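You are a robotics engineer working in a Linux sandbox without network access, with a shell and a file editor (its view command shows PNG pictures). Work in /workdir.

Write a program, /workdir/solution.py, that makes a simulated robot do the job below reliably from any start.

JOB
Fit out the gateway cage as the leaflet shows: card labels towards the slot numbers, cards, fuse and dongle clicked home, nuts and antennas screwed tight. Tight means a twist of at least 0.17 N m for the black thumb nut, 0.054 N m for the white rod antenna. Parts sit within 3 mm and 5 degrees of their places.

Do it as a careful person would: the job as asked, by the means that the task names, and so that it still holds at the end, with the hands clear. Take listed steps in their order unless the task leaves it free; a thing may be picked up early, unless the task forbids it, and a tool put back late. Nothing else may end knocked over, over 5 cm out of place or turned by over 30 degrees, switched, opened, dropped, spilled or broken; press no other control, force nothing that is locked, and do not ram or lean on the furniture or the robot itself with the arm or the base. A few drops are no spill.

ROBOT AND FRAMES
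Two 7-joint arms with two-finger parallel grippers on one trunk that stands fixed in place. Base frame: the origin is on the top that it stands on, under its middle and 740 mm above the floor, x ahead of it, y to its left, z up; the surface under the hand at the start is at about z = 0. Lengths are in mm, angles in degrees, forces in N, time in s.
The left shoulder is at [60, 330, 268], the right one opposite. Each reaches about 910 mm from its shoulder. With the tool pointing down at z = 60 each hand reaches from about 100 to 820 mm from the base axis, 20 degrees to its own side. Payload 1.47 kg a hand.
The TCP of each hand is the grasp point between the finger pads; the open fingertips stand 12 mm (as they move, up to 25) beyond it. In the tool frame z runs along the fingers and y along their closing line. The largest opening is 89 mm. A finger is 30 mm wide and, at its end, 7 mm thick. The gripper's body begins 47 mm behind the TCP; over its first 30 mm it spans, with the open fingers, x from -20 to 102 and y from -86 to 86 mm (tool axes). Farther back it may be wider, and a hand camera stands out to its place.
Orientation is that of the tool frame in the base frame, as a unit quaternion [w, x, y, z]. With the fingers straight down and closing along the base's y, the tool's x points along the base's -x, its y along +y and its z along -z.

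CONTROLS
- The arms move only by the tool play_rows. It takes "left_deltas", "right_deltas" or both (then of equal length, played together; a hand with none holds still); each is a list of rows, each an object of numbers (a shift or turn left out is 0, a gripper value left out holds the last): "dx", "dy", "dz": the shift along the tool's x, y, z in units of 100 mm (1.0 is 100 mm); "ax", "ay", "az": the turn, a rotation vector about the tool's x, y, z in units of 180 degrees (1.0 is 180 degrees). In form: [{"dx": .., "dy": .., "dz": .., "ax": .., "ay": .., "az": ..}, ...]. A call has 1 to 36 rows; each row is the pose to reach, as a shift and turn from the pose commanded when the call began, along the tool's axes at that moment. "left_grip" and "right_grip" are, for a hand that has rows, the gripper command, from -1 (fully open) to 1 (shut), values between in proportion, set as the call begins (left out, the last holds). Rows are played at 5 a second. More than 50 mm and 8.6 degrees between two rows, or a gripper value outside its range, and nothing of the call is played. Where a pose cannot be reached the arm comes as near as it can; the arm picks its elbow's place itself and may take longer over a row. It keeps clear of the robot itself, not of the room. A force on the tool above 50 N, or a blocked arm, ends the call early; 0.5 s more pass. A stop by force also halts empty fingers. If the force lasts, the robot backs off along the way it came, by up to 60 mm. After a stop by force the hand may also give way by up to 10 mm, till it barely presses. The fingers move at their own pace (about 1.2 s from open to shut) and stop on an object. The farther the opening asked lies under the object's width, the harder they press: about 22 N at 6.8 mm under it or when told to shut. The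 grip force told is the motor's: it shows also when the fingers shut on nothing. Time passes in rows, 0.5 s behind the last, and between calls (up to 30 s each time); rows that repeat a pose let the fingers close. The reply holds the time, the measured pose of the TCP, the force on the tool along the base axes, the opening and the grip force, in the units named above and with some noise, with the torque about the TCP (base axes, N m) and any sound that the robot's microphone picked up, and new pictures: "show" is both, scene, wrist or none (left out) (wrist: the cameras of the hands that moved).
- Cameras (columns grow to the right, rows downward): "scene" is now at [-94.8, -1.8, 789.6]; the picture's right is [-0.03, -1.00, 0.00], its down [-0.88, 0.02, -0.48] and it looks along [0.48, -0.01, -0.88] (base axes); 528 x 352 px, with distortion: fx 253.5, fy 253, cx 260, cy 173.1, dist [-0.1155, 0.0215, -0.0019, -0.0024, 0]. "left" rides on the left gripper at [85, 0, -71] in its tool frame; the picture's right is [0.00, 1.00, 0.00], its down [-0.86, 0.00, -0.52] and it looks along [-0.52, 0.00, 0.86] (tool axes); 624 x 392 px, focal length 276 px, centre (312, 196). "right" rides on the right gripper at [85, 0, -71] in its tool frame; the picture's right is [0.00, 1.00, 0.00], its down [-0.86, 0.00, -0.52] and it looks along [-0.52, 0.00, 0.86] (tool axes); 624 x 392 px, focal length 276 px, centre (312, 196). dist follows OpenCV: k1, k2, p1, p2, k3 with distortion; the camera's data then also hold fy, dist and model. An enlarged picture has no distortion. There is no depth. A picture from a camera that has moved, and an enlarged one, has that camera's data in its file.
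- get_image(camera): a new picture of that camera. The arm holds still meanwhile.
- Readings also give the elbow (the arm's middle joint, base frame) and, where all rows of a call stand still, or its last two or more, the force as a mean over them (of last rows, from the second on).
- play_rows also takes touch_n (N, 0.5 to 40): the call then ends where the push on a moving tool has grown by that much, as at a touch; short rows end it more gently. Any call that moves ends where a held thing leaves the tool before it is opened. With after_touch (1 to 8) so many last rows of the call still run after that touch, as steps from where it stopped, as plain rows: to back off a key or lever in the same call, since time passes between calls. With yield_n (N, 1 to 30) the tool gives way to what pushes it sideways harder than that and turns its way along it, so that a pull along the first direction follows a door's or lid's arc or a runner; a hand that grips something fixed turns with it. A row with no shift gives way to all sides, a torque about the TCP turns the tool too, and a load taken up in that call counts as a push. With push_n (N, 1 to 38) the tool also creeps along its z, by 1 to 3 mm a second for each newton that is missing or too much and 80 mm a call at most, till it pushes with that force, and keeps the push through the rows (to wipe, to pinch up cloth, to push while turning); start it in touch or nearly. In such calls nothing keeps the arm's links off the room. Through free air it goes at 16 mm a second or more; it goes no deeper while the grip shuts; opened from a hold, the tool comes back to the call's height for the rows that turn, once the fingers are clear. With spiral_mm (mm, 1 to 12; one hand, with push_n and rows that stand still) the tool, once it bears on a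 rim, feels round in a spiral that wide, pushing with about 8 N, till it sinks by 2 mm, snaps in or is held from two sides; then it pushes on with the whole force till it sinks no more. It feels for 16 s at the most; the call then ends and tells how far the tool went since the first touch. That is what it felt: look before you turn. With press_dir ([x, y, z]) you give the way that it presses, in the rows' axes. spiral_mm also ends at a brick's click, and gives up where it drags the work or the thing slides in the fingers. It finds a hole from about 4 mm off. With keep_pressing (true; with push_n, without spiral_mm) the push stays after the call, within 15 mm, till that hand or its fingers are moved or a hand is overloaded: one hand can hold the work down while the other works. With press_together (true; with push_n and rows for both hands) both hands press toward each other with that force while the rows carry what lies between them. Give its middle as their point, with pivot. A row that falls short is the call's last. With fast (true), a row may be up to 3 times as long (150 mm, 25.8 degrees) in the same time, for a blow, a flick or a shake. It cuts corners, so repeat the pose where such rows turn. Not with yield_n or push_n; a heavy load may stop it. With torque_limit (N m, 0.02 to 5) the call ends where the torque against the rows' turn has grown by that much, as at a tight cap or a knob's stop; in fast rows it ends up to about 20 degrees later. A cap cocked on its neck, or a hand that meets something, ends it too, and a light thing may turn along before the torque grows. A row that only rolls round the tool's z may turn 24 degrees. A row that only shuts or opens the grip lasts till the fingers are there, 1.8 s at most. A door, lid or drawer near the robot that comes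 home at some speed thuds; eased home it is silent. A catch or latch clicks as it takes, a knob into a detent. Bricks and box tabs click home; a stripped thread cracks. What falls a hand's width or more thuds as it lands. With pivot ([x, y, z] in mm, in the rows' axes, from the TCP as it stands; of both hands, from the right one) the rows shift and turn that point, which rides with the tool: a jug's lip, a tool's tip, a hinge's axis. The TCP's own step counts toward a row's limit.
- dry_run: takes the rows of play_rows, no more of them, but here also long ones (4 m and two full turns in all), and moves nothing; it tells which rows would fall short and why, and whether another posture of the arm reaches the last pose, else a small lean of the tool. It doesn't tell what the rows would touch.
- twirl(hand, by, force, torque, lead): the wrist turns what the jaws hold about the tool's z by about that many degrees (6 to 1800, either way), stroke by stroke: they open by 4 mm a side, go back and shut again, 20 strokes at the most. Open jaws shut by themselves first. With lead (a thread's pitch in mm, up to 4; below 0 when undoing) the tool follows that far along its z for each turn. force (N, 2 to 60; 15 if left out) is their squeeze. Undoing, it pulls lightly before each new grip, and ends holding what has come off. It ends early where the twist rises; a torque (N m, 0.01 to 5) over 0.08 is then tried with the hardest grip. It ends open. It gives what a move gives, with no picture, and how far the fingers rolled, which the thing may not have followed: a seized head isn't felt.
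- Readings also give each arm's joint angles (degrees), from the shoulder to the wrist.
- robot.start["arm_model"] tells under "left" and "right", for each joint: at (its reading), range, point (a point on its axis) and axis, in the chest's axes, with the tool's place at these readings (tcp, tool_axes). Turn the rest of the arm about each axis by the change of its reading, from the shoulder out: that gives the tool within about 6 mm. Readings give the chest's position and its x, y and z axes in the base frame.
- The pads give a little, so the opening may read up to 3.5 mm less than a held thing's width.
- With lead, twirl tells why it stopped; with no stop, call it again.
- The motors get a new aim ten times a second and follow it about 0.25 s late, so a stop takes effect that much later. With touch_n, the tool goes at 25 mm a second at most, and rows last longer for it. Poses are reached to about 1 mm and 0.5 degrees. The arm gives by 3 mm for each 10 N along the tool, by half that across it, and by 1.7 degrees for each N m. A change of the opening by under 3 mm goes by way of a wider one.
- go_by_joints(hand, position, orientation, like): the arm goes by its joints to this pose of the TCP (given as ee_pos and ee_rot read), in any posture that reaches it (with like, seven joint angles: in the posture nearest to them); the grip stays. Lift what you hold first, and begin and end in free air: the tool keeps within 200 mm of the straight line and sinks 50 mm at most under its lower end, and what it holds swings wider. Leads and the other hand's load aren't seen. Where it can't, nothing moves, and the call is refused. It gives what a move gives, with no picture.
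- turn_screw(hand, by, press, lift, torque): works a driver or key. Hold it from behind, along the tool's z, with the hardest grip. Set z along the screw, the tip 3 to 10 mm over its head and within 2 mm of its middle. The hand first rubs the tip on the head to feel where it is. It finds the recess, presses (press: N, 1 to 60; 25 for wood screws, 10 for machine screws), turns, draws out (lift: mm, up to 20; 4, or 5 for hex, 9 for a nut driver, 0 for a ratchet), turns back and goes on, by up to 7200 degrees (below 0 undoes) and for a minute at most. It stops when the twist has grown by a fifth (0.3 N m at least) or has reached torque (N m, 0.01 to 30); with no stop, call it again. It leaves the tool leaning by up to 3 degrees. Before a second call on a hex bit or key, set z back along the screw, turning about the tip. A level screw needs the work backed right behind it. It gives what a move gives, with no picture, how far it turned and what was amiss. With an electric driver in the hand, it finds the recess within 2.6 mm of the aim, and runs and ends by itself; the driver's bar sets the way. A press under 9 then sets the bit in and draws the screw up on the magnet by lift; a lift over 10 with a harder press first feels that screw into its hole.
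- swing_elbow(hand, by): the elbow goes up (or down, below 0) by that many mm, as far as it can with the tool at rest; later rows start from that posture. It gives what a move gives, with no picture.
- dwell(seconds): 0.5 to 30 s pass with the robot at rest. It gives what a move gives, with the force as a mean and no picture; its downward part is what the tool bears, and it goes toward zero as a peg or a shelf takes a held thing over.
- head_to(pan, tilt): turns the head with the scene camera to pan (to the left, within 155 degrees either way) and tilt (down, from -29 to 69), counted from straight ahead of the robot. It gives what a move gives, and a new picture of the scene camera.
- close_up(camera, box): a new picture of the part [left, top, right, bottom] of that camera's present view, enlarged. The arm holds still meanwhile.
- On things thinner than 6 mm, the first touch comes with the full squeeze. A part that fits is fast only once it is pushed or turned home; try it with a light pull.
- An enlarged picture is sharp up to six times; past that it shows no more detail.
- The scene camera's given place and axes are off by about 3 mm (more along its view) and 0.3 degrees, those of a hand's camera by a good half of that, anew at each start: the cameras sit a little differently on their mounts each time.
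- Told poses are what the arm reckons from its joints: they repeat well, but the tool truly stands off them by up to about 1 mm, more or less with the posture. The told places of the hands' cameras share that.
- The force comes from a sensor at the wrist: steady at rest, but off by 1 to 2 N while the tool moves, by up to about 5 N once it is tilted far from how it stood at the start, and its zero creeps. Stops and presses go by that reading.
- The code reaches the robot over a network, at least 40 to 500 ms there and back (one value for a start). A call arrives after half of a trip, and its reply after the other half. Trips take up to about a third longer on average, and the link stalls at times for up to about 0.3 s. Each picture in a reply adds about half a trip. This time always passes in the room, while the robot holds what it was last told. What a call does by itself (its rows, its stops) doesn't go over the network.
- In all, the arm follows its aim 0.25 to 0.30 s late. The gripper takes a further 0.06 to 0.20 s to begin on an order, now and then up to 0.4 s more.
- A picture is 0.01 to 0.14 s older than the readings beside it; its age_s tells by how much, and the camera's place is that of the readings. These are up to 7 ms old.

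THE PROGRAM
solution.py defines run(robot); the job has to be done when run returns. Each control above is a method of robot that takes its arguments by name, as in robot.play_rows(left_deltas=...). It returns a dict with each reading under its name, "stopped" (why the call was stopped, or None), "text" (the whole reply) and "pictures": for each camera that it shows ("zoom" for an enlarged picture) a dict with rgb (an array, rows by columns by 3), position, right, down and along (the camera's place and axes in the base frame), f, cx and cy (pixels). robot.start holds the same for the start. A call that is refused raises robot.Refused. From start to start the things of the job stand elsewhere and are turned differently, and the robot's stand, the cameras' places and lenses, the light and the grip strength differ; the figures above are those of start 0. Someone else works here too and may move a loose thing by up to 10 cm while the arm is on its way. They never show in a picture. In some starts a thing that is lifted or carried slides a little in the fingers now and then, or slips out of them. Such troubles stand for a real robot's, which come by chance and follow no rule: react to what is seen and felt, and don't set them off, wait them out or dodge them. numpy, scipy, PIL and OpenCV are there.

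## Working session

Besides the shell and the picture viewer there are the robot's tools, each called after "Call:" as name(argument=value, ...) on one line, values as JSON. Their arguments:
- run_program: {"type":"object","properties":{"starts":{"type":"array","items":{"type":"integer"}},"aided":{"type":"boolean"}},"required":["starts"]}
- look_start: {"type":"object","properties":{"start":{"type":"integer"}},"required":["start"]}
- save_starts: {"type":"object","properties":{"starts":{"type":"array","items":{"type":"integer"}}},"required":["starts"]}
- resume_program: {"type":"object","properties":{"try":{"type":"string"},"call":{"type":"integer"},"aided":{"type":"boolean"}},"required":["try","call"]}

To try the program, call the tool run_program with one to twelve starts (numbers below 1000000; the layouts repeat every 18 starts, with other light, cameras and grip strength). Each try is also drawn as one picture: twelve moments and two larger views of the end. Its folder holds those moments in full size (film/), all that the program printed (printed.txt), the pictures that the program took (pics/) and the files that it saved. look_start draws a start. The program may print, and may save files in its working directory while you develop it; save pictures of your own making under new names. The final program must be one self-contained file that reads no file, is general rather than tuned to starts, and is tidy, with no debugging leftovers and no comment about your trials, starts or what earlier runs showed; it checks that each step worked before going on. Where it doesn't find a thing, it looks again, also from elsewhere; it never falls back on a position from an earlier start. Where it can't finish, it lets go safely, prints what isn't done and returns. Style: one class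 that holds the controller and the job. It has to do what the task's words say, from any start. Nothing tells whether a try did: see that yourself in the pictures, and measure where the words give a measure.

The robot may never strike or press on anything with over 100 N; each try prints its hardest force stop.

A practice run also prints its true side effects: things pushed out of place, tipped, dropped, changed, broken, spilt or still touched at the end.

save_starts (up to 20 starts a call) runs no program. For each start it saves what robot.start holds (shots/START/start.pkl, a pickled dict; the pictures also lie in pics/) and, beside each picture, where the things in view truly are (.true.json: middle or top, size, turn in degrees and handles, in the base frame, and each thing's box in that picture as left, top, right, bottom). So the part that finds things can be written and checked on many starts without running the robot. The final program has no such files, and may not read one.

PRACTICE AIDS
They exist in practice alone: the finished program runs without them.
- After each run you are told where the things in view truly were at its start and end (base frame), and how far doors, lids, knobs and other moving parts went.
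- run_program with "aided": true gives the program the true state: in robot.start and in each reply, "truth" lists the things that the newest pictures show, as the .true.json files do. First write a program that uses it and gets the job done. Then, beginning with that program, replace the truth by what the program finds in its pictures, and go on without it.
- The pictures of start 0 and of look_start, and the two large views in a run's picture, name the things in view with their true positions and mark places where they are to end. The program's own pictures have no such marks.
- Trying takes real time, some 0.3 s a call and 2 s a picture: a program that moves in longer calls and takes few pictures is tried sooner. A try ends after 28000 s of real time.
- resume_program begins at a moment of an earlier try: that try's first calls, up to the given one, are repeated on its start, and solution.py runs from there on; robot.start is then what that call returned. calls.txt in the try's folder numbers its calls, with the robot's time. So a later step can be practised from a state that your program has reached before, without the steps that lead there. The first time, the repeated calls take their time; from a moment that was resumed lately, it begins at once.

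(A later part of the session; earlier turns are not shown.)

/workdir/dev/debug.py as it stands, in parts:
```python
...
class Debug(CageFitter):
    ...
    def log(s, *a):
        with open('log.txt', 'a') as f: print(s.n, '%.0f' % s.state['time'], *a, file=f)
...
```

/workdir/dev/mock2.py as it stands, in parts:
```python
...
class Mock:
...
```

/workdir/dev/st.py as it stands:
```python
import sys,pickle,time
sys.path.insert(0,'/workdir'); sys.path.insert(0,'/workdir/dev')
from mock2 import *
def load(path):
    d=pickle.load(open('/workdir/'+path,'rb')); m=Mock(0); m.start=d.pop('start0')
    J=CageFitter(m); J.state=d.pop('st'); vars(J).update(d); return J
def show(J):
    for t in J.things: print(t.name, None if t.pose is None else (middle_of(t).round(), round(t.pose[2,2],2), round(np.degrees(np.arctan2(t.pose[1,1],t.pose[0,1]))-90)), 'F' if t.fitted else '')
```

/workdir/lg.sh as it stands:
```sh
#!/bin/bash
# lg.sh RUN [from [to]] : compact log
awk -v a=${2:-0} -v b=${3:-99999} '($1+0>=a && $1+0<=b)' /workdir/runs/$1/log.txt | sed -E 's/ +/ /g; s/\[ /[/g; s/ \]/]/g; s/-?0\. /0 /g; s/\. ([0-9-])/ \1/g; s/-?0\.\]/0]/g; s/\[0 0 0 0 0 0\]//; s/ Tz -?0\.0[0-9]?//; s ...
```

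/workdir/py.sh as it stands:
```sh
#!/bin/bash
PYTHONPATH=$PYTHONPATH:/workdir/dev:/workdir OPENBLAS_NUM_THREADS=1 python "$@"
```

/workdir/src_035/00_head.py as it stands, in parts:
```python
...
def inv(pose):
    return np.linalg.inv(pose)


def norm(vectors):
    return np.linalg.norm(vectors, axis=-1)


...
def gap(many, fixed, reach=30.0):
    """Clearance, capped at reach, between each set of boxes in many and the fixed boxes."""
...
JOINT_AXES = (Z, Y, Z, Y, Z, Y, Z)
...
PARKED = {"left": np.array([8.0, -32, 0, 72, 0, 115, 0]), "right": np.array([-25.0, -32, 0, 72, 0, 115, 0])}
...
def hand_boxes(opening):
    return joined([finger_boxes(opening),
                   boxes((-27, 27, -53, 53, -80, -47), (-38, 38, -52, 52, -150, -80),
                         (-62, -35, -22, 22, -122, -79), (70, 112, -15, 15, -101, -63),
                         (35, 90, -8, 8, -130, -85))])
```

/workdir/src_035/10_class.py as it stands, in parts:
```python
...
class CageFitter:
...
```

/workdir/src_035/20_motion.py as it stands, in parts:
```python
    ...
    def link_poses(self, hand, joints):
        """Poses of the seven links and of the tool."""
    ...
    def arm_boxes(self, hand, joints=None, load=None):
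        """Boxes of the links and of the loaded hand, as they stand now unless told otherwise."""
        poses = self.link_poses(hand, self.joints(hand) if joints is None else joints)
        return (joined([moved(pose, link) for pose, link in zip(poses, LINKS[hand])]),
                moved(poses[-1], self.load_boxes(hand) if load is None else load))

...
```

```bash
cd /workdir && cat > dev/t30.py <<'E'
from st import *
import glob,re
np.set_printoptions(precision=0,suppress=True,linewidth=200)
M=[]
for f in sorted(sum([glob.glob('runs/%s_*/log.txt'%r) for r in sys.argv[1:]],[])):
    J=load(sorted(glob.glob(f[:-7]+'state*.pkl'))[0])
    q={'l':None,'r':None}; tp=0
    for l in open(f):
        m=re.match(r'(\d+) (\d+)\s+\. (go_b|play|twir|swin) (l|r) \[([^\]]*)\].* w (\S+) (\S+)',l)
        if m:
            h=m[4]; hand={'l':'left','r':'right'}[h]
            if m[3]=='go_b':
                g=np.array(m[5].split(),float)
                if q[h] is not None:
                    Q=np.linspace(q[h],g,25); LP=J.link_poses(hand,Q); p=LP[-1][:,:3,3]
                    dev=norm(p-np.linspace(p[0],p[-1],25)).max()
                    L,T=J.arm_boxes(hand,Q,hand_boxes(20)); room=min(gap(L[:,2:],J.room).min(),gap(T,J.room).min())
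                    hi=min(p[0,2],p[-1,2]); parked=abs(g-PARKED[hand])[:6].max()<8
                    M.append((f[5:8]+f[14:-8],int(m[1]),h,q[h].astype(int),g.astype(int),round(dev),round(room),round(hi),parked,float(m[6])>0.8 and float(m[7])>5))
                q[h]=g
            elif m[3]=='play' and abs(np.array(m[5].split(),float)).max()<1: pass
            else: q[h]=None
print(len(M),'high',sum(m[7]>380 and not m[8] for m in M))
for m in M:
    if m[5]>190 or m[6]<5 or (m[7]>380 and not m[8]): print(*m)
E
./py.sh dev/t30.py 029 032 034 035
```

```text
7985 high 326
02918 79 l [ -66  -38   -2   96    0  111 -143] [-110  -44   -4  119    9  118 -139] 18 18 426 False False
02918 83 l [-110  -44   -4  118    9  118 -140] [-45 -42   3 106  -5 123 -45] 18 13 431 False False
02918 252 r [-24 -32   0  72   0 115 -35] [ -8 -22  -1  77  -1 105 -37] 9 30 613 False False
02918 399 r [-23 -32   0  72  -1 115 -59] [  4 -12   2  86   4  97 -62] 35 30 503 False False
02918 471 l [ 12 -29   1  77   2 110  44] [ 28 -23   0  89   2  96  20] 9 30 557 False False
02918 473 l [ 28 -23   0  89   2  96  20] [ 33 -20   2  94   2  91   4] 2 30 511 False False
02918 648 l [  9 -32   0  72   0 115 -29] [ 23 -16   1  70   1 110 -18] 9 30 612 False False
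02918 738 r [-23 -32  -1  72  -1 115 -51] [ 12  -8   1  79   0  94 -38] 46 30 532 False False
02918 816 r [-23 -32  -1  72  -1 115 -59] [ -1 -25  -1  83  -1 103 -74] 13 30 594 False False
02918 930 l [  9 -32   0  72   0 115 -60] [ 17 -27   0  78   0 108 -63] 3 30 625 False False
02918 998 r [-25 -32   0  72   0 115  60] [ -9 -18   0  82   1 100  45] 15 30 566 False False
02918 1051 l [  8 -32   0  72   0 115  18] [ 23 -13   1  72   2  99   7] 15 30 608 False False
02918 1170 l [  8 -32   0  72   0 115 -30] [ 36  11   7  64  -2  94 -15] 59 30 482 False False
02922 387 r [-25 -32   0  72   0 115  56] [14 -7  1 78  0 94 49] 50 30 531 False False
02922 513 r [-23 -32   0  72  -1 115 -59] [  6   2   2  68   0  88 -46] 49 30 549 False False
02922 514 r [  6   2   2  68   0  88 -46] [ 40  48  -1  64   1  51 -33] 72 2 155 False False
02922 713 r [-25 -32   0  72   0 115  60] [  5 -16   0  83   0  96  30] 30 30 556 False False
02922 777 r [-23 -32  -1  72  -1 115 -51] [ 17  -4   2  82  -1  90 -75] 63 30 485 False False
02922 892 l [  7 -32   0  72   1 115  60] [ 22 -17   0  71   0 106  54] 10 30 622 False False
02923 243 r [-24 -32   0  72   0 115 -44] [ -6 -27   0  85   1 101 -56] 11 30 597 False False
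02923 260 r [-32 -14   8 129 -61  15 -42] [-80 -16  11 124 -92   4   5] 37 26 384 False True
02923 274 r [ -32   -5  -23   98 -124  -15   -8] [-30 -23  -8  80 -29  82 -14] 174 30 535 False False
02923 715 r [-25 -32   0  72   0 115  56] [ 12 -15   1  90   0  90  22] 45 30 509 False False
02925 59 l [ -73  -42   -3   97   -1  112 -152] [-126  -43   -1   98    0  112 -156] 18 12 555 False False
02925 322 r [-24 -32   0  72  -1 115 -60] [ 19   0   5  72   2  88 -40] 72 30 535 False False
02925 354 r [-23 -32   0  72  -1 115 -59] [  2 -20   0  77   2 103 -45] 18 30 607 False False
02925 652 r [-22 -32  -1  72  -1 115 -24] [  9   6   8  65  -2  96 -26] 57 30 516 False False
02925 699 r [-25 -32   0  72   0 115 -43] [-15 -22   0  72   0 110 -49] 4 30 633 False False
02925 763 r [-23 -32   0  72  -1 115 -59] [ 10 -20   0  88  -1  95 -69] 31 30 548 False False
02925 846 r [-24 -32   0  72   0 115 -34] [ 17 -10   1  88   0  88 -51] 57 30 491 False False
02925 952 l [  8 -32   0  72   0 115   4] [ 26  10  23  64 -10  92 -22] 53 30 503 False False
02925 997 l [  9 -32   0  72   0 115 -60] [ 23 -17   0  73   0 105 -72] 10 30 611 False False
02927 195 r [ -58  -34   21  136 -104  -16   70] [-48 -32  21 136 -92  -4  56] 3 30 422 False True
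02927 198 r [-48 -32  21 136 -92  -4  56] [-41 -28  20 122 -58  14  52] 13 30 440 False True
02927 200 r [-41 -28  20 122 -58  14  52] [ -9 -35  31  89  44   2  70] 97 30 575 False True
02927 220 r [-25 -32   0  72   0 115  60] [ -6 -25   0  82   0 103  62] 11 30 601 False False
02927 434 r [-25 -32   0  72   0 115  60] [  1 -16   9 100   9  57  24] 57 30 532 False False
02927 496 r [-25 -32   0  72   0 115  60] [-17 -23   2  72   0 110  71] 4 30 638 False False
02927 618 l [ 73  15 -52  99 -87  -3  16] [ 26 -21 -13  72 -31  58  20] 126 22 420 False False
02927 909 r [-24 -32   0  72  -1 115  -4] [ -2 -13  -1 106  23  80   3] 48 30 408 False False
02927 963 r [-25 -32   0  72   0 115  60] [ 21  18   0  66  -4  82 -22] 102 30 423 False False
02927 1012 r [-23 -32  -1  72  -1 115 -59] [ 15   9   1  76  -2  80 -69] 81 30 438 False False
02927 1069 r [-23 -32   0  72  -1 115 -59] [  4 -24   0  89  -2 102 -80] 20 30 549 False False
02927 1185 r [-23 -32  -1  72  -1 115 -59] [  1 -26  -1  85  -2 101 -51] 15 30 591 False False
02927 1329 r [-25 -32   0  72   0 115  43] [ -8 -17   0  73  -1 104  44] 12 30 613 False False
02927 1360 r [-25 -32   0  72   0 115  50] [ -8 -17   0  73  -1 105  50] 12 30 611 False False
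02927 1413 r [-116  -40    5   96    3  111  162] [-58 -40   5  96   2 111 159] 27 20 557 False False
02927 1492 r [-23 -32  -1  72  -1 115 -59] [ -6 -15  -1  71  -2 104 -74] 13 30 615 False False
02927 1522 r [-23 -32  -1  72  -1 115 -59] [ -4 -16   0  71  -2 105 -77] 14 30 618 False False
02927 1551 r [-23 -32   0  72  -1 115 -59] [  20   11    1   75   -2   83 -104] 90 30 419 False False
02927 1581 r [-23 -32  -1  72  -1 115 -59] [ -1 -10   0  73  -1  99 -81] 24 30 579 False False
02927 1708 r [-23 -32  -1  72  -1 115 -59] [ -5 -17   0  73  -2 104 -77] 13 30 614 False False
02927 1790 r [-23 -32  -1  72  -1 115 -59] [  6   2   5  74  -2  91 -93] 54 30 494 False False
02929 18 r [-104  -37   -3  122   -3   83 -110] [-112  -66  -18  156   -7  103 -148] 28 -10 246 False False
02929 20 r [-112  -66  -18  156   -7  103 -148] [-105  -42   -7   97   -5  112 -144] 26 -10 246 False False
02929 290 r [-23 -32  -1  72  -1 115 -59] [ -1 -18  -1  73  -1 105 -51] 15 30 617 False False
02929 336 l [  9 -32   0  72   0 115 -59] [ 25 -21   5  88   4  93  -7] 20 30 559 False False
02929 338 l [ 25 -21   5  88   4  93  -7] [ 40 -10  11 104  10  72  51] 19 30 398 False False
02929 340 l [ 40 -10  11 104  10  72  51] [ 30 -16   9  95   8  84  39] 6 30 398 False False
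02929 355 r [-23 -32  -1  72  -1 115 -59] [ -6 -32  15 123 -94 -37  48] 300 30 561 False False
02929 356 r [ -6 -32  15 123 -94 -37  48] [ 107  -32  -21  157  167  -55 -128] 345 16 157 False False
02929 446 l [ 15   7 -14 108  21  48  40] [ 56  16   1 111  23  34 100] 67 3 187 False True
02929 497 r [-23 -32   0  72  -1 115 -59] [ 14   7   7  68  -2  93 -40] 69 30 491 False False
02929 567 r [-23 -32   0  72  -1 115 -59] [  20    7    0   82   29   86 -101] 88 30 427 False False
02929 700 r [-25 -32   0  72   0 115  60] [36  7  0 78  0 85 12] 114 30 430 False False
02929 825 r [-25 -32   0  72   0 115  60] [  0 -23   0  82   7 103  61] 18 30 591 False False
02929 968 l [-113  -42   -7  139   16  117 -137] [-111  -59  -18  154   -6   99 -149] 4 -10 245 False False
02929 970 l [-111  -59  -18  154   -6   99 -149] [-122  -35   -2  144   13   81 -127] 8 -10 245 False False
02929 1045 l [ 92 -45 -13 148 110 -16  83] [ 70 -37  -6 144  91  -1  73] 7 30 387 False True
02929 1091 r [ 52 -24   3 124  -9  95 -98] [  77  -29    1  140    4   72 -133] 13 3 249 False False
02929 1094 r [  77  -29    1  140    4   72 -133] [-23 -32   0  72  -1 115 -59] 171 2 249 True False
02934 350 l [ 10 -32  -1  72   0 115 -59] [ 49  11   2  81  -2  68 -34] 97 30 405 False False
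02934 413 r [-22 -32  -1  72  -2 115 -59] [ 24  -7   1  87   6  92 -97] 71 30 468 False False
02934 624 r [-25 -32   0  72   0 115  56] [27 -8  2 98 -1 79  9] 88 30 415 False False
02934 1024 r [ 21 -40 -14 131  43  45 -81] [ 31 -37 -17 125  60  34 -67] 4 30 509 False True
02934 1026 r [ 31 -37 -17 125  60  34 -67] [ 51 -34 -23 130  89   7 -64] 17 30 521 False True
02934 1029 r [ 51 -34 -23 130  89   7 -64] [ 49 -34 -22 129  92   7 -67] 0 30 521 False True
02934 1031 r [ 49 -34 -22 129  92   7 -67] [ 49 -32 -21 126  99   5 -75] 0 30 531 False True
02934 1033 r [ 49 -32 -21 126  99   5 -75] [ 49 -31 -20 127 101   3 -77] 0 30 521 False True
02935 478 r [-25 -32   0  72   0 115  56] [  0 -22   0  80  -3 100  44] 17 30 606 False False
02935 641 r [-25 -32   0  72   0 115  60] [ -6 -28   0  85   0 102  69] 10 30 600 False False
02935 848 l [  9 -33   0  73   0 114 -52] [46 10  0 72  0 88 10] 73 30 442 False False
03237 235 l [  7 -32   0  72   1 115  59] [ 21 -17   1  71   1 108  65] 9 30 616 False False
03237 251 r [-23 -32   0  72  -1 115 -59] [ 19 -10  -8 103  -8  45 -23] 82 30 492 False False
03237 434 r [-25 -32   0  72   0 115  56] [ 24  -5 -10 113 -10  24  30] 121 30 423 False False
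03237 628 r [-25 -32   0  72   0 115  56] [ -3 -23   0  82   0 102  36] 14 30 592 False False
03237 675 r [-23 -32   0  72  -1 115 -52] [ 13 -24   0  97  -2  96 -81] 33 30 504 False False
03237 710 r [-23 -32  -1  72  -1 115 -59] [ 35 -24   1 117   0  77  22] 87 30 387 False False
03237 821 l [  7 -32   0  72   1 115  59] [ 13 -24   1  72   1 110  63] 3 30 643 False False
03238 170 r [-38 -32  11 125 -78  13 -48] [-34 -29  13 128 -99  -6 -62] 11 30 502 False True
03238 171 r [-34 -29  13 128 -99  -6 -62] [ -31  -26   15  132 -117  -26  -78] 11 30 381 False True
03238 215 r [ 12 -14  -8 120  87   7 -63] [ 21 -13  -9 125 102 -11 -55] 5 30 394 False True
03238 287 r [-23 -32   0  72  -1 115 -46] [  2 -27  -1  86   0 104 -52] 14 30 582 False False
03238 430 r [-25 -32   0  72   0 115  60] [ -4 -27   0  85  10  99  32] 15 30 606 False False
03238 649 r [-24 -32   0  72   0 115  60] [ -2 -23   0  81   0 102  39] 14 30 599 False False
03238 730 l [  8 -32   0  72   0 115  25] [ 22 -16   0  70   0 107  21] 10 30 619 False False
03238 837 l [ 10 -32  -1  72  -1 115 -56] [ 22 -15   0  71   1 102 -45] 11 30 620 False False
03238 997 l [  8 -32   0  72   0 115  22] [28 -9  0 73  0 94 14] 24 30 585 False False
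03239 567 r [-23 -32  -1  72  -1 115 -59] [ 26  26   0  60   4  75 -52] 128 29 402 False False
03239 588 r [-23 -32  -1  72  -1 115 -51] [  1  -2   1  65   2  95 -51] 34 30 587 False False
03239 604 l [  8 -32   0  72   0 115  60] [  7 -24   0  75   6 114  33] 2 30 615 False False
03239 694 r [-23 -32  -1  72  -1 115 -59] [ -1 -21   0  79  -1 103 -76] 15 30 599 False False
03239 804 l [  7 -32   0  72   1 115  59] [30 -3  4 71  1 97 80] 34 30 545 False False
03239 957 l [  8 -32   0  72   0 115 -60] [ 25  -7   1  66   0  99 -43] 20 30 608 False False
03239 1032 l [  9 -32   0  72   0 115 -60] [ 24 -16   1  72   0 101 -46] 12 30 622 False False
03242 37 r [ -75  -40   -6   97   -2  110 -144] [-109  -42   -7   97   -4  112 -148] 13 9 553 False False
03242 38 r [-109  -42   -7   97   -4  112 -148] [-112  -64  -17  155   -7  103 -149] 23 -7 249 False False
03242 40 r [-112  -64  -17  155   -7  103 -149] [-105  -42   -7   97   -5  112 -145] 25 -7 249 False False
03242 41 r [-105  -42   -7   97   -5  112 -145] [  -6  -49  -10  125   -3  104 -148] 82 8 407 False False
03242 83 r [-23 -32  -1  72  -1 115 -59] [ 27  11   0  59  15 104 -85] 86 30 506 False False
03242 88 l [  7 -32   0  72   1 115  59] [  0 -20   6  86   2 113 -10] 9 17 525 False False
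03242 160 l [  7 -32   0  72   1 115  59] [12  5 21 72 -1 93 80] 37 17 481 False False
03242 490 r [-23 -32   0  72  -1 115 -59] [-11 -29   0  83   0 109 -67] 5 30 600 False False
03242 614 r [-23 -32   0  72  -1 115 -59] [  3 -24   0  83  -4 102 -41] 16 30 592 False False
03242 718 r [-23 -32  -1  72  -1 115 -59] [ -1 -18  -1  74  -1 104 -47] 15 30 613 False False
03242 754 l [ 10 -32   0  72  -1 115 -59] [ 18 -15   1 100  22 111 -40] 29 6 432 False False
03242 828 l [  7 -32   0  72   0 115 -26] [  9  -8 -12  72   0 107  16] 12 17 552 False False
03242 986 l [  8 -32   0  72   0 115   8] [  4 -20   3  84   2 117   0] 8 14 533 False False
03242 1022 l [  8 -32   0  72   0 115 -40] [ 15  11  15  62 -12  86 -37] 38 14 523 False False
03242 1180 r [ 78 -58   1 130  -4 125  60] [131 -33   4 113 -11 112 131] 39 16 390 False False
03242 1184 r [131 -33   4 113 -11 112 131] [ 47 -51  11 109  -3 121 102] 43 13 427 False False
03242 1233 r [-25 -32   0  72   0 115  60] [ 6 -5  1 83  0 89 60] 48 30 488 False False
03244 246 r [-26 -32   0  72   0 115 -32] [  8 -20   0  87 -15  95 -66] 28 30 563 False False
03244 401 r [-23 -32   0  72  -1 115 -59] [  9 -14   0  86  -7  91 -74] 37 30 532 False False
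03244 552 l [  7 -32   0  72   1 115  60] [ 21 -16   6  84 -10  89  41] 20 30 571 False False
03244 618 r [-26 -32   0  72   0 115 -31] [ 13  -7   1  81   1  92 -26] 53 30 513 False False
03244 663 r [-26 -32   0  72   0 115 -41] [  0 -22   0  80   0 102 -17] 17 30 601 False False
03244 705 r [-25 -32   0  72   0 115  53] [  7 -14   1  79   0  97  26] 33 30 569 False False
03244 779 r [-25 -32   0  72   0 115  60] [ -7 -21   0  78   0 103  77] 12 30 606 False False
03244 915 l [  7 -32   0  72   1 115  59] [ 22 -16   1  71   2 102  39] 12 30 627 False False
03244 960 l [  9 -32   0  72   0 115 -60] [ 24 -18   0  74  -4 104 -69] 10 30 613 False False
03244 977 r [-25 -32   0  72   0 115  60] [-10 -24   5  88   1  83  70] 19 30 610 False False
03244 1122 l [ -18  -54  -17  153  -10  107 -143] [-129  -65   -4  112   32  146  -66] 51 -50 242 False False
03244 1123 l [-129  -65   -4  112   32  146  -66] [-33 -49 -16 153 -30  97 141] 70 -40 238 False False
03244 1151 l [  6 -32   0  72   1 115  59] [47 24  0 58  0 90 66] 95 30 405 False False
03245 60 l [  32  -22    5  116   18   88 -106] [  23  -58   13  154   20   98 -152] 15 3 248 False False
03245 62 l [  23  -58   13  154   20   98 -152] [  17  -39   -1  146   12   85 -136] 11 3 248 False False
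03245 179 r [  32  -44  -23  146   98  -29 -111] [ 32 -39 -18 146  74 -11 -92] 12 30 386 False True
03245 416 r [-25 -32   0  72   0 115  60] [ -7 -20   0  77   1 103  57] 12 30 607 False False
03245 483 r [-25 -32   0  72   0 115  48] [  2 -23   0  86   1  99  33] 21 30 572 False False
03245 548 r [-23 -32  -1  72  -1 115 -59] [ 22  19   0  65  -4  83 -52] 102 30 418 False False
03245 560 r [-23 -32   0  72  -1 115 -50] [ 21  19   1  65  -5  83 -49] 100 30 418 False False
03245 623 r [-23 -32  -1  72  -1 115 -59] [ -6 -26  -1  82  -3 103 -51] 9 30 607 False False
03245 749 r [-25 -32   0  72   0 115  56] [ 18 -11   1  93   0  86  16] 62 30 464 False False
03245 812 r [-23 -32   0  72  -1 115 -52] [ 10 -26   0  96  -1  93 -28] 30 30 531 False False
03245 926 l [  9 -32   0  72   0 115 -60] [ 23 -17   1  72   0 106 -43] 10 30 615 False False
03247 17 r [ -96  -36  -19  143    0   85 -140] [-109  -49  -12  124   -4  104 -148] 15 0 247 False False
03247 18 r [-109  -49  -12  124   -4  104 -148] [-115  -65  -18  156   -8  104 -151] 9 2 244 False False
03247 20 r [-115  -65  -18  156   -8  104 -151] [-108  -42   -7   97   -5  112 -147] 26 3 244 False False
03247 59 l [  49  -24    0  136   13   80 -135] [  76  -27    1  138   13   81 -137] 9 3 249 False False
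03247 61 l [  76  -27    1  138   13   81 -137] [  81  -36   -4  140    8   87 -134] 1 3 251 False False
03247 309 r [-23 -32  -1  72  -1 115 -59] [ 27   8   0  74   0  87 -39] 94 30 448 False False
03247 383 r [-23 -32   0  72  -1 115 -59] [ -2 -35  -8  84  26  87 -78] 15 30 665 False False
03247 384 r [ -2 -35  -8  84  26  87 -78] [ 20 -39 -16  96  51  59 -98] 13 30 721 False False
03247 385 r [ 20 -39 -16  96  51  59 -98] [  53  -43  -27  122  105    8 -134] 70 30 641 False False
03247 568 r [-23 -32  -1  72  -1 115 -59] [  4  -8   0  70  -1 101 -47] 29 30 581 False False
03247 639 r [-22 -32  -1  72  -1 115 -59] [ -5 -13   2  77  15 100 -80] 22 30 576 False False
< truncated lines 159-269 >
...71   1 107  61] 6 30 631 False False
03464 84 l [-109  -43   -4  118    9  118 -138] [-51 -43  -2 124   1  99 -41] 25 14 401 False False
03464 247 r [ 76 -27   2 145   4  84 -42] [  32   -8    0  142   16   91 -108] 8 1 162 False False
03464 317 r [-24 -32   0  72   0 115 -44] [  5  -6   0  71  -5  94 -39] 35 30 578 False False
03464 427 r [-23 -32  -1  72  -1 115 -48] [ -3 -24  -1  82  -1 103 -44] 12 30 596 False False
03464 684 r [-25 -32   0  72   0 115  60] [  6 -12   0  78   0  98  32] 32 30 559 False False
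03464 763 r [-26 -32   0  72   0 115  -1] [  2 -22   0  89   0  96 -26] 25 30 551 False False
03464 883 l [  8 -32   0  72   0 115 -14] [ 30   5   6  69   4  87 -23] 47 30 517 False False
03464 928 l [  9 -32   0  72   0 115 -59] [ 24 -16   0  72   1 102 -50] 12 30 620 False False
03464 977 l [  9 -32   0  72   0 115 -57] [ 46  18   0  61   0  92 -43] 78 30 440 False False
03465 176 r [-23 -32  -1  72  -1 115 -59] [ 14 -24   0  99  -1  91 -74] 39 30 499 False False
03465 259 r [-25 -32   0  72   0 115  60] [ -4 -23   1  80  -9 102  55] 12 30 609 False False
03465 309 r [-23 -32   0  72  -1 115 -59] [ -1 -17   0  73  -1 105 -51] 15 30 611 False False
03465 354 l [  7 -32   0  72   1 115  60] [ 20 -24   4  83   5  99  72] 12 30 599 False False
03465 765 r [-25 -32   0  72   0 115  60] [  0 -19   0  75   2 107  50] 16 30 604 False False
03465 840 r [-25 -32   0  72   0 115  60] [  0 -24   0  82   4 102  62] 17 30 599 False False
03465 1015 r [132 -36   2  96  -2 104 109] [109 -66  16 128  -6  85 -14] 9 23 496 False False
03465 1016 r [109 -66  16 128  -6  85 -14] [ 46 -68  -8  99  -8  85 -50] 86 30 496 False False
03465 1056 l [ -72  -38   -4   96    0  109 -147] [-109  -47  -13  124   -4  102 -142] 27 4 406 False False
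03465 1057 l [-109  -47  -13  124   -4  102 -142] [-132  -56  -19  153   -5   95 -141] 14 4 245 False False
03465 1074 l [  8 -32   0  72   0 115 -36] [ 15 -19   1  70   7 113 -44] 5 30 623 False False
03465 1082 r [-23 -32  -1  72  -1 115 -59] [-15 -29   2  80 -18  96 -73] 6 30 665 False False
03465 1083 r [-15 -29   2  80 -18  96 -73] [ -5 -27   4  88 -36  77 -86] 9 30 671 False False
03465 1084 r [ -5 -27   4  88 -36  77 -86] [  20  -16   14  121 -104    2 -123] 160 30 461 False False
03465 1134 l [  9 -32   0  72  -1 115 -60] [ 22 -15   4  69  -3 106 -70] 11 30 623 False False
03465 1179 l [  8 -32   0  72   0 115 -43] [ 21 -20   0  77   0 104 -46] 9 30 604 False False
03465 1254 l [  9 -32   0  72   0 115 -60] [ 24 -16   0  75   0 102 -49] 13 30 598 False False
03466 84 l [-109  -43   -4  118    9  118 -138] [-51 -43  -2 123   1  99 -41] 26 14 408 False False
03466 254 r [-24 -32   0  72   0 115 -34] [ 30 -12   0  95 -25  83 -88] 71 30 485 False False
03466 391 r [-25 -32   0  72   0 115  60] [22 -7  0 85  0 89 21] 67 30 489 False False
03466 645 r [-23 -32   0  72  -1 115 -59] [  0 -20   0  77  -1 103 -49] 16 30 607 False False
03466 728 r [-24 -32   0  72   0 115 -44] [ 26 -14   0 105  -1  79 -71] 78 30 407 False False
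03466 767 r [-25 -32   0  72   0 115  58] [ 8  3  6 65  4 93 86] 56 30 550 False False
03466 926 l [  9 -32   0  72   0 115 -54] [ 24 -10   1  69   0 103 -65] 16 30 597 False False
03466 1001 l [  9 -32   0  72  -1 115 -59] [ 23 -18   1  74   0 104 -54] 11 30 613 False False
03470 47 r [  -2    5    0  108   15   78 -127] [  -2   19   -2   91   19   73 -100] 2 -1 243 False False
03470 49 r [  -2   19   -2   91   19   73 -100] [  4  12   1  88  15  77 -92] 3 -1 243 False False
03470 50 r [  4  12   1  88  15  77 -92] [ 12  21   0  89  18  68 -85] 3 -1 244 False False
03470 52 r [ 12  21   0  89  18  68 -85] [  10    8    5  105   17   73 -110] 2 -1 244 False False
03470 358 l [  8 -32   0  72   0 115  34] [37  0  3 78 -1 81  5] 55 30 505 False False
03470 423 r [-22 -32  -1  72  -1 115 -59] [ 26  -6   0  87   5  92 -95] 73 30 460 False False
03470 632 r [-25 -32   0  72   0 115  56] [ 21 -11   0  95   0  84  14] 68 30 453 False False
03470 742 r [-25 -32   0  72   0 115  60] [  9 -27   0  97  -1  96  34] 28 30 522 False False
03470 1000 l [  8 -32   0  72   0 115 -60] [ 23 -16   0  72   0 101 -47] 12 30 622 False False
03471 385 r [-25 -32   0  72   0 115  60] [ 26 -12   2  94 -24  84 -46] 68 30 490 False False
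03471 533 r [-23 -32   0  72  -1 115 -59] [  2 -22   0  80  -3 101 -42] 17 30 604 False False
03471 637 r [-11 -10   7 100   3  57 -44] [  7   1  21 114   6  16 -88] 33 30 382 False True
03471 845 l [  9 -32   0  72   0 115 -53] [ 24 -17   0  71  -1 106 -27] 10 30 622 False False
03471 1058 l [ 10 -32   0  72  -1 115 -59] [ 30  -6   1  72   0  93 -40] 28 30 572 False False
03572 247 l [  7 -32   0  72   1 115  60] [ 24 -16   0  70   1 109  49] 11 30 614 False False
03572 407 r [-25 -32   0  72   0 115  60] [  6 -10   1  75   7 107  22] 32 30 549 False False
03572 524 r [-25 -32   0  72   0 115  60] [  0 -12   0  77   5  94  84] 28 30 578 False False
03573 248 l [  7 -32   0  72   1 115  59] [ 15 -22   1  71   1 110  61] 4 30 639 False False
03573 265 r [-25 -32   0  72   0 115  60] [ -1 -24   0  81  -9 103  57] 13 30 605 False False
03573 449 r [-23 -32  -1  72  -1 115 -59] [  2 -24   0  80 -10 103 -32] 13 30 613 False False
03573 590 r [-23 -32  -1  72  -1 115 -57] [ -4 -24   6  83   1 104 -39] 16 30 585 False False
03573 805 r [-22 -32  -1  72  -1 115 -59] [ -6 -28  -1  82  -1 107 -66] 7 30 607 False False
03573 856 l [  7 -32   0  72   1 115  60] [44 10  1 72  0 89 73] 72 30 440 False False
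03574 46 r [  -2    3    0  110   15   77 -127] [  -2   16   -2   94   18   71 -100] 2 1 246 False False
03574 48 r [  -2   16   -2   94   18   71 -100] [  5  16   2  92  16  70 -84] 2 1 252 False False
03574 49 r [  5  16   2  92  16  70 -84] [ 12  18   1  92  18  67 -84] 1 4 253 False False
03574 51 r [ 12  18   1  92  18  67 -84] [  11    6    5  107   17   72 -110] 2 4 248 False False
03574 225 r [ 30 -18  -8 111  82  20 111] [ 35 -17 -10 117 102  -2 117] 10 30 514 False True
03574 226 r [ 35 -17 -10 117 102  -2 117] [ 41 -15 -12 122 122 -24 122] 10 30 385 False True
03574 305 r [-24 -32   0  72   0 115  60] [ -8 -28   0  83   0 106  68] 7 30 603 False False
03574 431 l [ 22  12   2 120 -24  30 -80] [   8   32    2   86   19   57 -113] 16 4 164 False False
03574 447 r [-24 -32   0  72   0 115  26] [  3 -24   0  91  15  91  59] 28 30 570 False False
03574 509 r [-25 -32   0  72   0 115  -1] [  1 -23   0  84 -12  99  16] 17 30 591 False False
03574 666 r [-25 -32   0  72   1 115  60] [27 -7  2 99  0 78 10] 91 30 401 False False
03574 748 l [  8 -32   0  73   0 114  10] [45 16  1 68  0 88 30] 80 30 414 False False
03574 863 l [  8 -32   0  72   0 115  20] [40 14  0 69  4 79 -6] 74 30 448 False False
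03574 954 l [  9 -32   0  72   0 115 -57] [ 47  19   2  61  -3  81 -14] 89 30 455 False False
03574 1029 l [  7 -32   0  72   0 115  13] [ 23 -14   0  73   0  99   9] 15 30 607 False False
03575 404 r [-25 -32   0  72   0 115  56] [ -4 -18  10  86  -7  91  39] 28 30 561 False False
03575 553 r [-23 -32  -1  72  -1 115 -59] [ -9 -17  -1  69   0 105 -58] 9 30 638 False False
03575 653 r [-23 -32  -1  72  -1 115 -59] [ -1 -22  -1  80  -1 102 -61] 15 30 601 False False
03575 764 l [  7 -32   0  72   1 115  60] [ 23 -14   1  72   0 103  73] 14 30 604 False False
03578 37 r [ -76  -40   -6   96   -4  111 -145] [-105  -42   -7   97   -4  111 -143] 8 8 557 False False
03578 38 r [-105  -42   -7   97   -4  111 -143] [-135  -69  -18  157   -7  104 -141] 38 4 246 False False
03578 41 r [-129  -65  -18  144   -8  107 -136] [ -76  -32   -5  135  -42  103 -140] 49 -3 315 False False
03578 51 r [   7   -7   -4  121   15   75 -123] [  5   7  -5 107  19  68 -97] 2 4 244 False False
03578 53 r [  5   7  -5 107  19  68 -97] [  8   7  -3 104  18  68 -87] 1 4 244 False False
03578 54 r [  8   7  -3 104  18  68 -87] [ 16  12   4 101  17  62 -77] 5 3 250 False False
03578 65 l [  9 -32   0  72   0 115 -60] [ 24 -30  -4  77 -22 102 -46] 5 -20 665 False False
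03578 71 l [ 24 -30  -4  77 -22 102 -46] [  8 -32   0  72   0 115 -46] 5 -20 665 True False
03578 101 r [ -76  -41   -6   97   -4  110 -145] [-105  -42   -7   97   -4  111 -143] 8 8 556 False False
03578 102 r [-105  -42   -7   97   -4  111 -143] [-135  -69  -18  157   -6  104 -141] 38 4 247 False False
03578 114 r [   6   -7   -4  121   15   75 -122] [  5   7  -5 107  19  68 -97] 2 4 244 False False
03578 116 r [  5   7  -5 107  19  68 -97] [ 10   9   0 103  18  66 -85] 2 2 244 False False
03578 117 r [ 10   9   0 103  18  66 -85] [ 16  12   4 101  18  62 -78] 2 2 251 False False
03578 128 l [  8 -32   0  72   0 115 -46] [ 24 -30  -4  79 -25  98 -31] 7 -20 665 False False
03578 134 l [ 24 -30  -4  79 -25  98 -31] [  9 -32   0  73   0 114 -31] 6 -20 662 True False
03578 178 r [   6   -6   -4  121   15   75 -123] [  5   7  -5 107  19  67 -97] 2 2 241 False False
03578 180 r [  5   7  -5 107  19  67 -97] [  6   5  -5 104  18  69 -90] 0 2 245 False False
03578 181 r [  6   5  -5 104  18  69 -90] [ 16  12   4 101  17  62 -78] 7 4 250 False False
03578 193 l [  9 -32   0  73   0 114 -31] [ 12 -27   6  83 -29  79 -19] 16 21 662 False False
03578 195 l [ 12 -27   6  83 -29  79 -19] [ 15 -25   9  88 -44  61 -14] 7 21 716 False False
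03578 196 l [ 15 -25   9  88 -44  61 -14] [ 17 -22  12  94 -59  43  -7] 7 22 755 False False
03578 197 l [ 17 -22  12  94 -59  43  -7] [  13  -12    2  115 -119  -42   22] 105 30 428 False False
03578 219 r [-23 -32  -1  72  -1 115 -59] [ 17   4   8  60  12 107 -83] 64 30 550 False False
03578 221 r [ 17   4   8  60  12 107 -83] [ 43  28   7  50  19 101 -95] 23 30 424 False False
03578 406 r [-15 -30   1 137 -28  32   3] [ -4 -34   2 132 -70  -8 -52] 46 30 393 False True
03578 409 r [ -4 -34   2 132 -70  -8 -52] [ -5 -30   6 132 -93 -21 -61] 8 30 492 False True
03578 410 r [ -5 -30   6 132 -93 -21 -61] [  -4  -25    9  133 -114  -33  -71] 7 30 382 False True
03578 735 r [-23 -32  -1  72  -1 115 -59] [ 24 -14   1  94  -6  88 -25] 62 30 477 False False
03578 880 l [  9 -32   0  72  -1 115 -60] [ 23 -12  14 101  13 102   1] 48 18 394 False False
03578 954 l [  7 -32   0  72   1 115  59] [ 10 -24   4  71  -2 111  66] 2 26 647 False False
03578 1113 l [  9 -32   0  72  -1 115 -60] [ 26   7   2  79  -6  81 -38] 50 20 431 False False
03578 1149 l [  9 -32   0  72  -1 115 -59] [ 25  -6   7  66  -2  98 -49] 23 16 603 False False
03580 46 r [  14    5   -4  108   17   74 -116] [  9  18  -2  93  19  68 -90] 2 -2 244 False False
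03580 48 r [  9  18  -2  93  19  68 -90] [-23 -32   0  72  -1 115 -59] 104 -2 244 True False
03580 83 l [-109  -51   -4  152    7   92 -142] [ -96  -57   11  155   24   90 -122] 9 1 249 False False
03580 85 l [ -96  -57   11  155   24   90 -122] [-103  -53   11  135   24  107 -122] 3 1 249 False False
03580 86 l [-103  -53   11  135   24  107 -122] [-49 -41   0 150  18  68 -86] 24 -6 252 False False
03580 264 r [-25 -32   0  72   0 115 -33] [ 18 -16   1  91 -20  88  -4] 48 30 528 False False
03580 370 l [  7 -32   0  72   1 115  59] [ -3  -1  -1  81  21 113 -40] 20 30 457 False False
03580 418 r [-23 -32   0  72  -1 114 -59] [  0 -21  -1  79  -5 102 -69] 14 30 602 False False
03580 551 l [  8 -32   0  72   0 115 -49] [ 38  21  22  59 -30  95 -17] 76 30 448 False False
03580 567 r [-23 -32  -1  72  -1 115 -59] [ 10 -20   0  86 -16  95 -83] 28 30 572 False False
03580 615 r [-26 -32   0  72   1 115 -32] [ -2 -20   0  76   0 104 -29] 15 30 611 False False
03580 658 r [-24 -32   0  72   0 115 -39] [  2 -22   0  79  -1 102 -14] 17 30 608 False False
03580 852 l [  9 -32   0  72   0 115 -60] [ -1 -15 -20  69  27 143  49] 17 30 593 False False
03580 900 l [  7 -32   0  72   1 115  60] [ 20 -15   0  71   2 102  40] 11 30 620 False False
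03580 945 l [  9 -32   0  72  -1 115 -60] [ 28   4   5  60  -2 106 -78] 31 30 547 False False
03580 962 r [-25 -32   0  71   0 115  60] [ 26  -4   9  92 -30  80  90] 92 30 459 False False
03580 1133 l [  5 -32   1  72   1 115  59] [37 12  2 61  0 95 62] 60 30 492 False False
03581 27 r [-34  24   1  83  18  74 -99] [ -20   24    1   83   16   80 -113] 5 0 243 False False
03581 29 r [ -20   24    1   83   16   80 -113] [ -23   -1   -1  114   16   74 -120] 8 0 243 False False
03581 177 r [-25 -29   9 141 -88  -5  48] [ -8 -26   7 140 -66  12  24] 8 30 387 False True
03581 352 r [-24 -32   0  72   0 115  18] [ -2  -4   0 100   8  64  -7] 58 30 401 False False
03581 418 r [-25 -32   0  72   0 115  60] [ -6 -21   0  77   0 102  70] 12 30 616 False False
03585 305 r [-24 -32   0  72  -1 115 -23] [ -7  -8   0  94  25 108   1] 37 15 433 False False
03585 369 r [-23 -32   0  72  -1 115 -59] [-11 -10   0  79  11 118   2] 17 20 511 False False
03585 436 r [-24 -32   0  72   0 115 -24] [ -11  -25   -1  104   21   88 -106] 23 16 490 False False
03585 528 r [-24 -32   0  72   0 115 -24] [-11  -4  14  79   1 109 -63] 30 26 475 False False
03585 620 r [-26 -32   0  72   1 115 -30] [ 11 -18   1  92   8  87  13] 46 23 525 False False
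03585 831 r [-23 -32  -1  72  -1 115 -37] [ 31  -4   3  98  -1  77 -61] 104 19 385 False False
03585 861 r [  0 -22  -3  81   1 102  69] [-25 -32   0  72   0 115  60] 16 -21 593 True False
03585 905 r [-25 -32   0  72   0 115  60] [ 30  13   3 111  16  83 112] 151 -21 168 False False
03585 912 r [ 63  24  -1  95 -12  96  92] [-25 -32   0  72   0 115  60] 176 -21 176 True False
03585 956 r [-25 -32   0  72   0 115  60] [ 50  -2   3 116 -16  74 119] 144 -21 247 False False
03585 962 r [ 94 -20 -10 132 -14  82 148] [-25 -32   0  72   0 115  60] 166 -21 249 True False
03585 983 r [-25 -32   0  72   0 115  60] [ 10 -19   1  97   0  88  57] 43 -21 488 False False
03585 1016 r [33 18  2 69 -1 85 32] [-25 -32   0  72   0 115  32] 127 -9 392 True False
03585 1025 r [-25 -32   0  72   0 115  32] [27 11  0 67  0 92  4] 94 -9 463 False False
03585 1089 r [ 38   9   0  91   0  74 116] [-25 -32   0  72   0 115  60] 136 -21 329 True False
03585 1098 r [-25 -32   0  72   0 115  60] [ -6 -20   1  76   0 105  40] 12 -21 608 False False
03590 46 r [  14    4   -4  109   17   74 -116] [  7  17   0  94  18  68 -90] 2 3 246 False False
03590 48 r [  7  17   0  94  18  68 -90] [-23 -32   0  72  -1 115 -59] 102 3 246 True False
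03590 83 l [-109  -51   -4  153    7   92 -142] [ -96  -58   12  156   24   91 -122] 10 0 243 False False
03590 85 l [ -96  -58   12  156   24   91 -122] [-109  -49   12  120   24  117 -122] 10 0 243 False False
03590 86 l [-109  -49   12  120   24  117 -122] [-49 -42   1 151  19  68 -85] 34 3 249 False False
03590 265 r [-25 -32   0  72   0 115  60] [17 -4  3 88 -1 85 99] 71 30 449 False False
03590 412 r [-23 -32  -1  72  -1 115 -49] [ -4 -18   0  75   3 100  -3] 16 30 617 False False
03599 173 r [-29 -29  10 137 -92  -4  54] [-20 -27   9 135 -76   8  39] 4 30 429 False True
03599 174 r [-20 -27   9 135 -76   8  39] [  0 -24   6 131 -43  34   6] 17 30 407 False True
03599 353 r [-26 -32   0  72   0 115  18] [ 19 -22  24 103   2  47   6] 120 30 578 False False
03599 422 r [-25 -32   0  72   0 115  60] [ -7 -20   0  77   2 102  57] 13 30 610 False False
```

```bash
cd /workdir && sed -i 's/ or m\[6\]<5 or (m\[7\]>380 and not m\[8\])/ or m[6]<-12/' dev/t30.py; ./py.sh dev/t30.py 032 034 | cut -c1-130 | head -20; W=200 ./lg.sh 032_start44 1118 1126 | cut -c1-150; cat > /tmp/a.py <<'E'
from st import *
import glob
np.set_printoptions(precision=0,suppress=True,linewidth=200)
J=load(sorted(glob.glob('runs/032_start44/state*.pkl'))[0]); h='left'
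for a,b in (([31,-48,-1,123,-2,118,-49],[48,-71,-3,116,-12,112,-60]),([-18,-54,-17,153,-10,107,-143],[-129,-65,-4,112,32,146,-66])):
    Q=np.linspace(a,b,6); L,T=J.arm_boxes(h,Q,hand_boxes(20))
    for k in range(len(J.room)):
        for n,B in (('L',L[:,2:]),('T',T)):
            g=gap(B,J.room[k:k+1],60)
            if g.min()<60: print(n,k,g)
    print('self',gap(T,L[:,:7],99),gap(L[:,7:],L[:,:3],99))
E
./py.sh /tmp/a.py
```

```text
4521 high 182
03244 1122 l [ -18  -54  -17  153  -10  107 -143] [-129  -65   -4  112   32  146  -66] 51 -50 242 False False
03244 1123 l [-129  -65   -4  112   32  146  -66] [-33 -49 -16 153 -30  97 141] 70 -40 238 False False
03247 999 r [ 37 -37  -2  92   0 133 -22] [ -6  44 175 109 -52 140 -66] 194 -149 539 False False
03247 1471 r [121 -37  29  97 -51 107  65] [  38  -38   -1  150   26   80 -120] 93 -73 240 False False
03247 2484 l [  48  -25    0  140   21   85 -137] [114 -50  11  92 -46 101  72] 82 -25 238 False False
03249 129 r [  1 -14   0  72   0 103  82] [-25 -32   0  72   0 115  60] 21 -29 604 True False
03249 143 r [-25 -32   0  72   0 115  60] [ 12 -12   1  91   5  99  95] 48 -29 464 False False
03249 911 r [ 21  -9  -1 141  28  69 146] [-25 -32   0  72   0 115  60] 139 -29 155 True False
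03249 955 r [-25 -32   0  72   0 115  60] [ 27 -13   0 110   0  74  95] 89 -29 369 False False
03249 985 r [13 -3 -4 70  0 98 77] [-25 -32   0  72   0 115  60] 45 -30 550 True False
03249 994 r [-25 -32   0  72   0 115  60] [ -4 -16   1  69   0 108  41] 14 -29 624 False False
03249 1043 r [  7 -12   0  81   0  95  41] [-24 -32   0  72   0 115  42] 35 -21 545 True False
1118 2104 . go_b l [-14 -50 -17 151 -3 92 -144.]  @ [220.1 413.3 247.4] F [0.6 0.1 -0.9] w 20.3 0.1
1120 2106 . go_b l [-18 -54 -17 153 -10 107 -143.]  @ [136.8 413.2 243.] F [1.2 0.4 -1.4] w 20.3 0.1
1122 2111 . go_b l [-129 -65 -4 112 32 146 -66.]  @ [159 355.8 500.7] F [-1.1 -1 0.6] w 20.3 0.0
1123 2116 . go_b l [-33 -49 -16 153 -30 97 141.]  @ [86.7 527.6 237.] F [0.8 0.5 0] w 20.3 0.1
1125 2118 . go_b l [-38 -28 0 139 -10 83 145.]  @ [248.5 527.5 247.] F [0.5 0.7 0.1] w 20.3 0.0
L 2 [ 60.  53.  28.   3. -21. -44.]
self [87. 92. 94. 95. 97. 98.] [99. 99. 99. 99. 99. 99.]
L 2 [60. 38. 50. 60. 60. 60.]
L 6 [ 60.  33. -22. -32.  -8.  60.]
T 9 [19. 60. 60. 60. 60. 60.]
self [15. 15. 20. 67. 57. 34.] [99. 99. 99. 99. 99. 99.]
```

```bash
cd /workdir && cat > /tmp/a.py <<'E'
from st import *
import glob
np.set_printoptions(precision=1,suppress=True,linewidth=200)
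J=CageFitter(Mock(0)); h='left'
D=sum([pickle.load(open(f,'rb')) for f in sorted(glob.glob('/workdir/runs/036*/D.pkl'))],[])
sg=J.arms[h].signs
def jac(q):
    P=J.link_poses(h,q); t=P[-1][:3,3]
    return np.stack([sg[i]*np.hstack([np.cross(P[i][:3,a],t-P[i][:3,3])/1000,P[i][:3,a]]) for i,a in enumerate(JOINT_AXES)],-1),P[-1]
def ik(a,b,w=1.,k=0.,lam=.05,mx=.2):
    T=J.link_poses(h,b)[-1]; q=a.copy(); W=np.array([1,1,1,w,w,w])
    for it in range(300):
        A,P=jac(q); e=np.hstack([(T[:3,3]-P[:3,3])/1000,Rotation.from_matrix(T[:3,:3]@P[:3,:3].T).as_rotvec()])
        if norm(e[:3])<1e-3 and norm(e[3:])<.005: break
        A=A*W[:,None]; G=A.T@inv(A@A.T+lam**2*np.eye(6)); d=G@(e*W)+k*(np.eye(7)-G@A)@np.radians(b-q)
        q+=np.degrees(d*min(1,mx/abs(d).max()))
    return q,it
R=[]
for a,b,c,t in D:
    bad=2 if c is None else int(norm(J.link_poses(h,c)[3][:3,3]-J.link_poses(h,b)[3][:3,3])>40)
    z=np.array([L[:,2,3] for L in J.link_poses(h,np.linspace(a,b,20))])
    rel=(z[3:7,0]-z[3:7].min(1)).max()-max(0,z[7,0]-z[7,-1])
    q,it=ik(a,b); n=np.linalg.svd(jac(b)[0])[2][-1]; n*=np.sign(n[2]-n[0])
    R.append((bad,rel,n@(q-b),np.nan if c is None else n@(c-b),abs(q-b).max(),n@(a-b),*b))
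R=np.array(R); g=R[R[:,0]==0]; B=R[R[:,0]>0]
print('rel good',np.percentile(g[:,1],[50,80,90,99,100]),'bad',np.percentile(B[:,1],[0,10,50,100]))
print('natural ik off: good',np.percentile(g[:,4],[50,80,90,99]),'bad',np.percentile(B[:,4],[0,10,50,90]))
m=g[:,4]<60
print('corr',np.corrcoef(g[m][:,[2,3,5,8]].T))
print(np.percentile(abs(g[:,3]),[25,50,75,90,99]))
# same goal from different starts
for a,b,c,t in D:
    if c is not None and abs(b-[8,-32,0,72,0,115,60]).max()<.1: print((c-b)[[0,2]],end='')
E
./py.sh /tmp/a.py | cut -c1-700
```

```text
rel good [  1.4  22.3  37.6  94.5 143.7] bad [  0.   70.7 116.8 202. ]
natural ik off: good [ 31.8  95.8 262.1 360.6] bad [ 1.7  6.2 17.7 71.3]
corr [[ 1.   0.3  0.9 -0. ]
 [ 0.3  1.   0.3 -0.2]
 [ 0.9  0.3  1.  -0.1]
 [-0.  -0.2 -0.1  1. ]]
[ 0.8  1.5  3.2  5.5 12.5]
[-1.2  0.5][-1.1  0.2][-0.8  0.3][-1.  0.][-1.3  0.3][-1.4  0.4][-1.5  0.3][-1.5  0.4][-1.   0.3][-1.5  0.4][-1.3  0.3][ 0.5 -0.1][-1.1  0.2][-1.6  0.5][-1.6  0.6][-1.8  0.6][-1.2  0.4][-1.2  0.3][-0.1  0. ][-1.4  0.4][-1.5  0.3][-1.   0.2][-1.   0.1][-1.2  0.5][-1.3  0.2][-0.4  0.2][-1.1  0.4][-1.2  0.3][-1.4  0.1][-1.3  0.4][-1.5  0.2][-1.4  0.5][-1.3  0.4][-1.4  0.2][-0.8  0.3][-1.1  0.4][-1.2  0.2][-1.   0.3][-1.4  0.4][-1.1  0.1][-1.3  0.2][-1.4  0.4][-1.2  0.2][-1.7  0.4][-1.4  0.4][-1.2  0.3][-1.2  0.1][-1.5  0.3][-1.3  0.3][-1.4  0.2][-1.2  0.3][-1.4  0.4][-1.1  0.3][-1.3  0.2][-0.2  0. ][-1.9  0.4][-1.1  0.4][-1.4  0.4][-1.8  0.3][ 0.5 -0.3][-1.   0.3][-1.1  0.1][-1.1  0.1][-1.2  0.
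```

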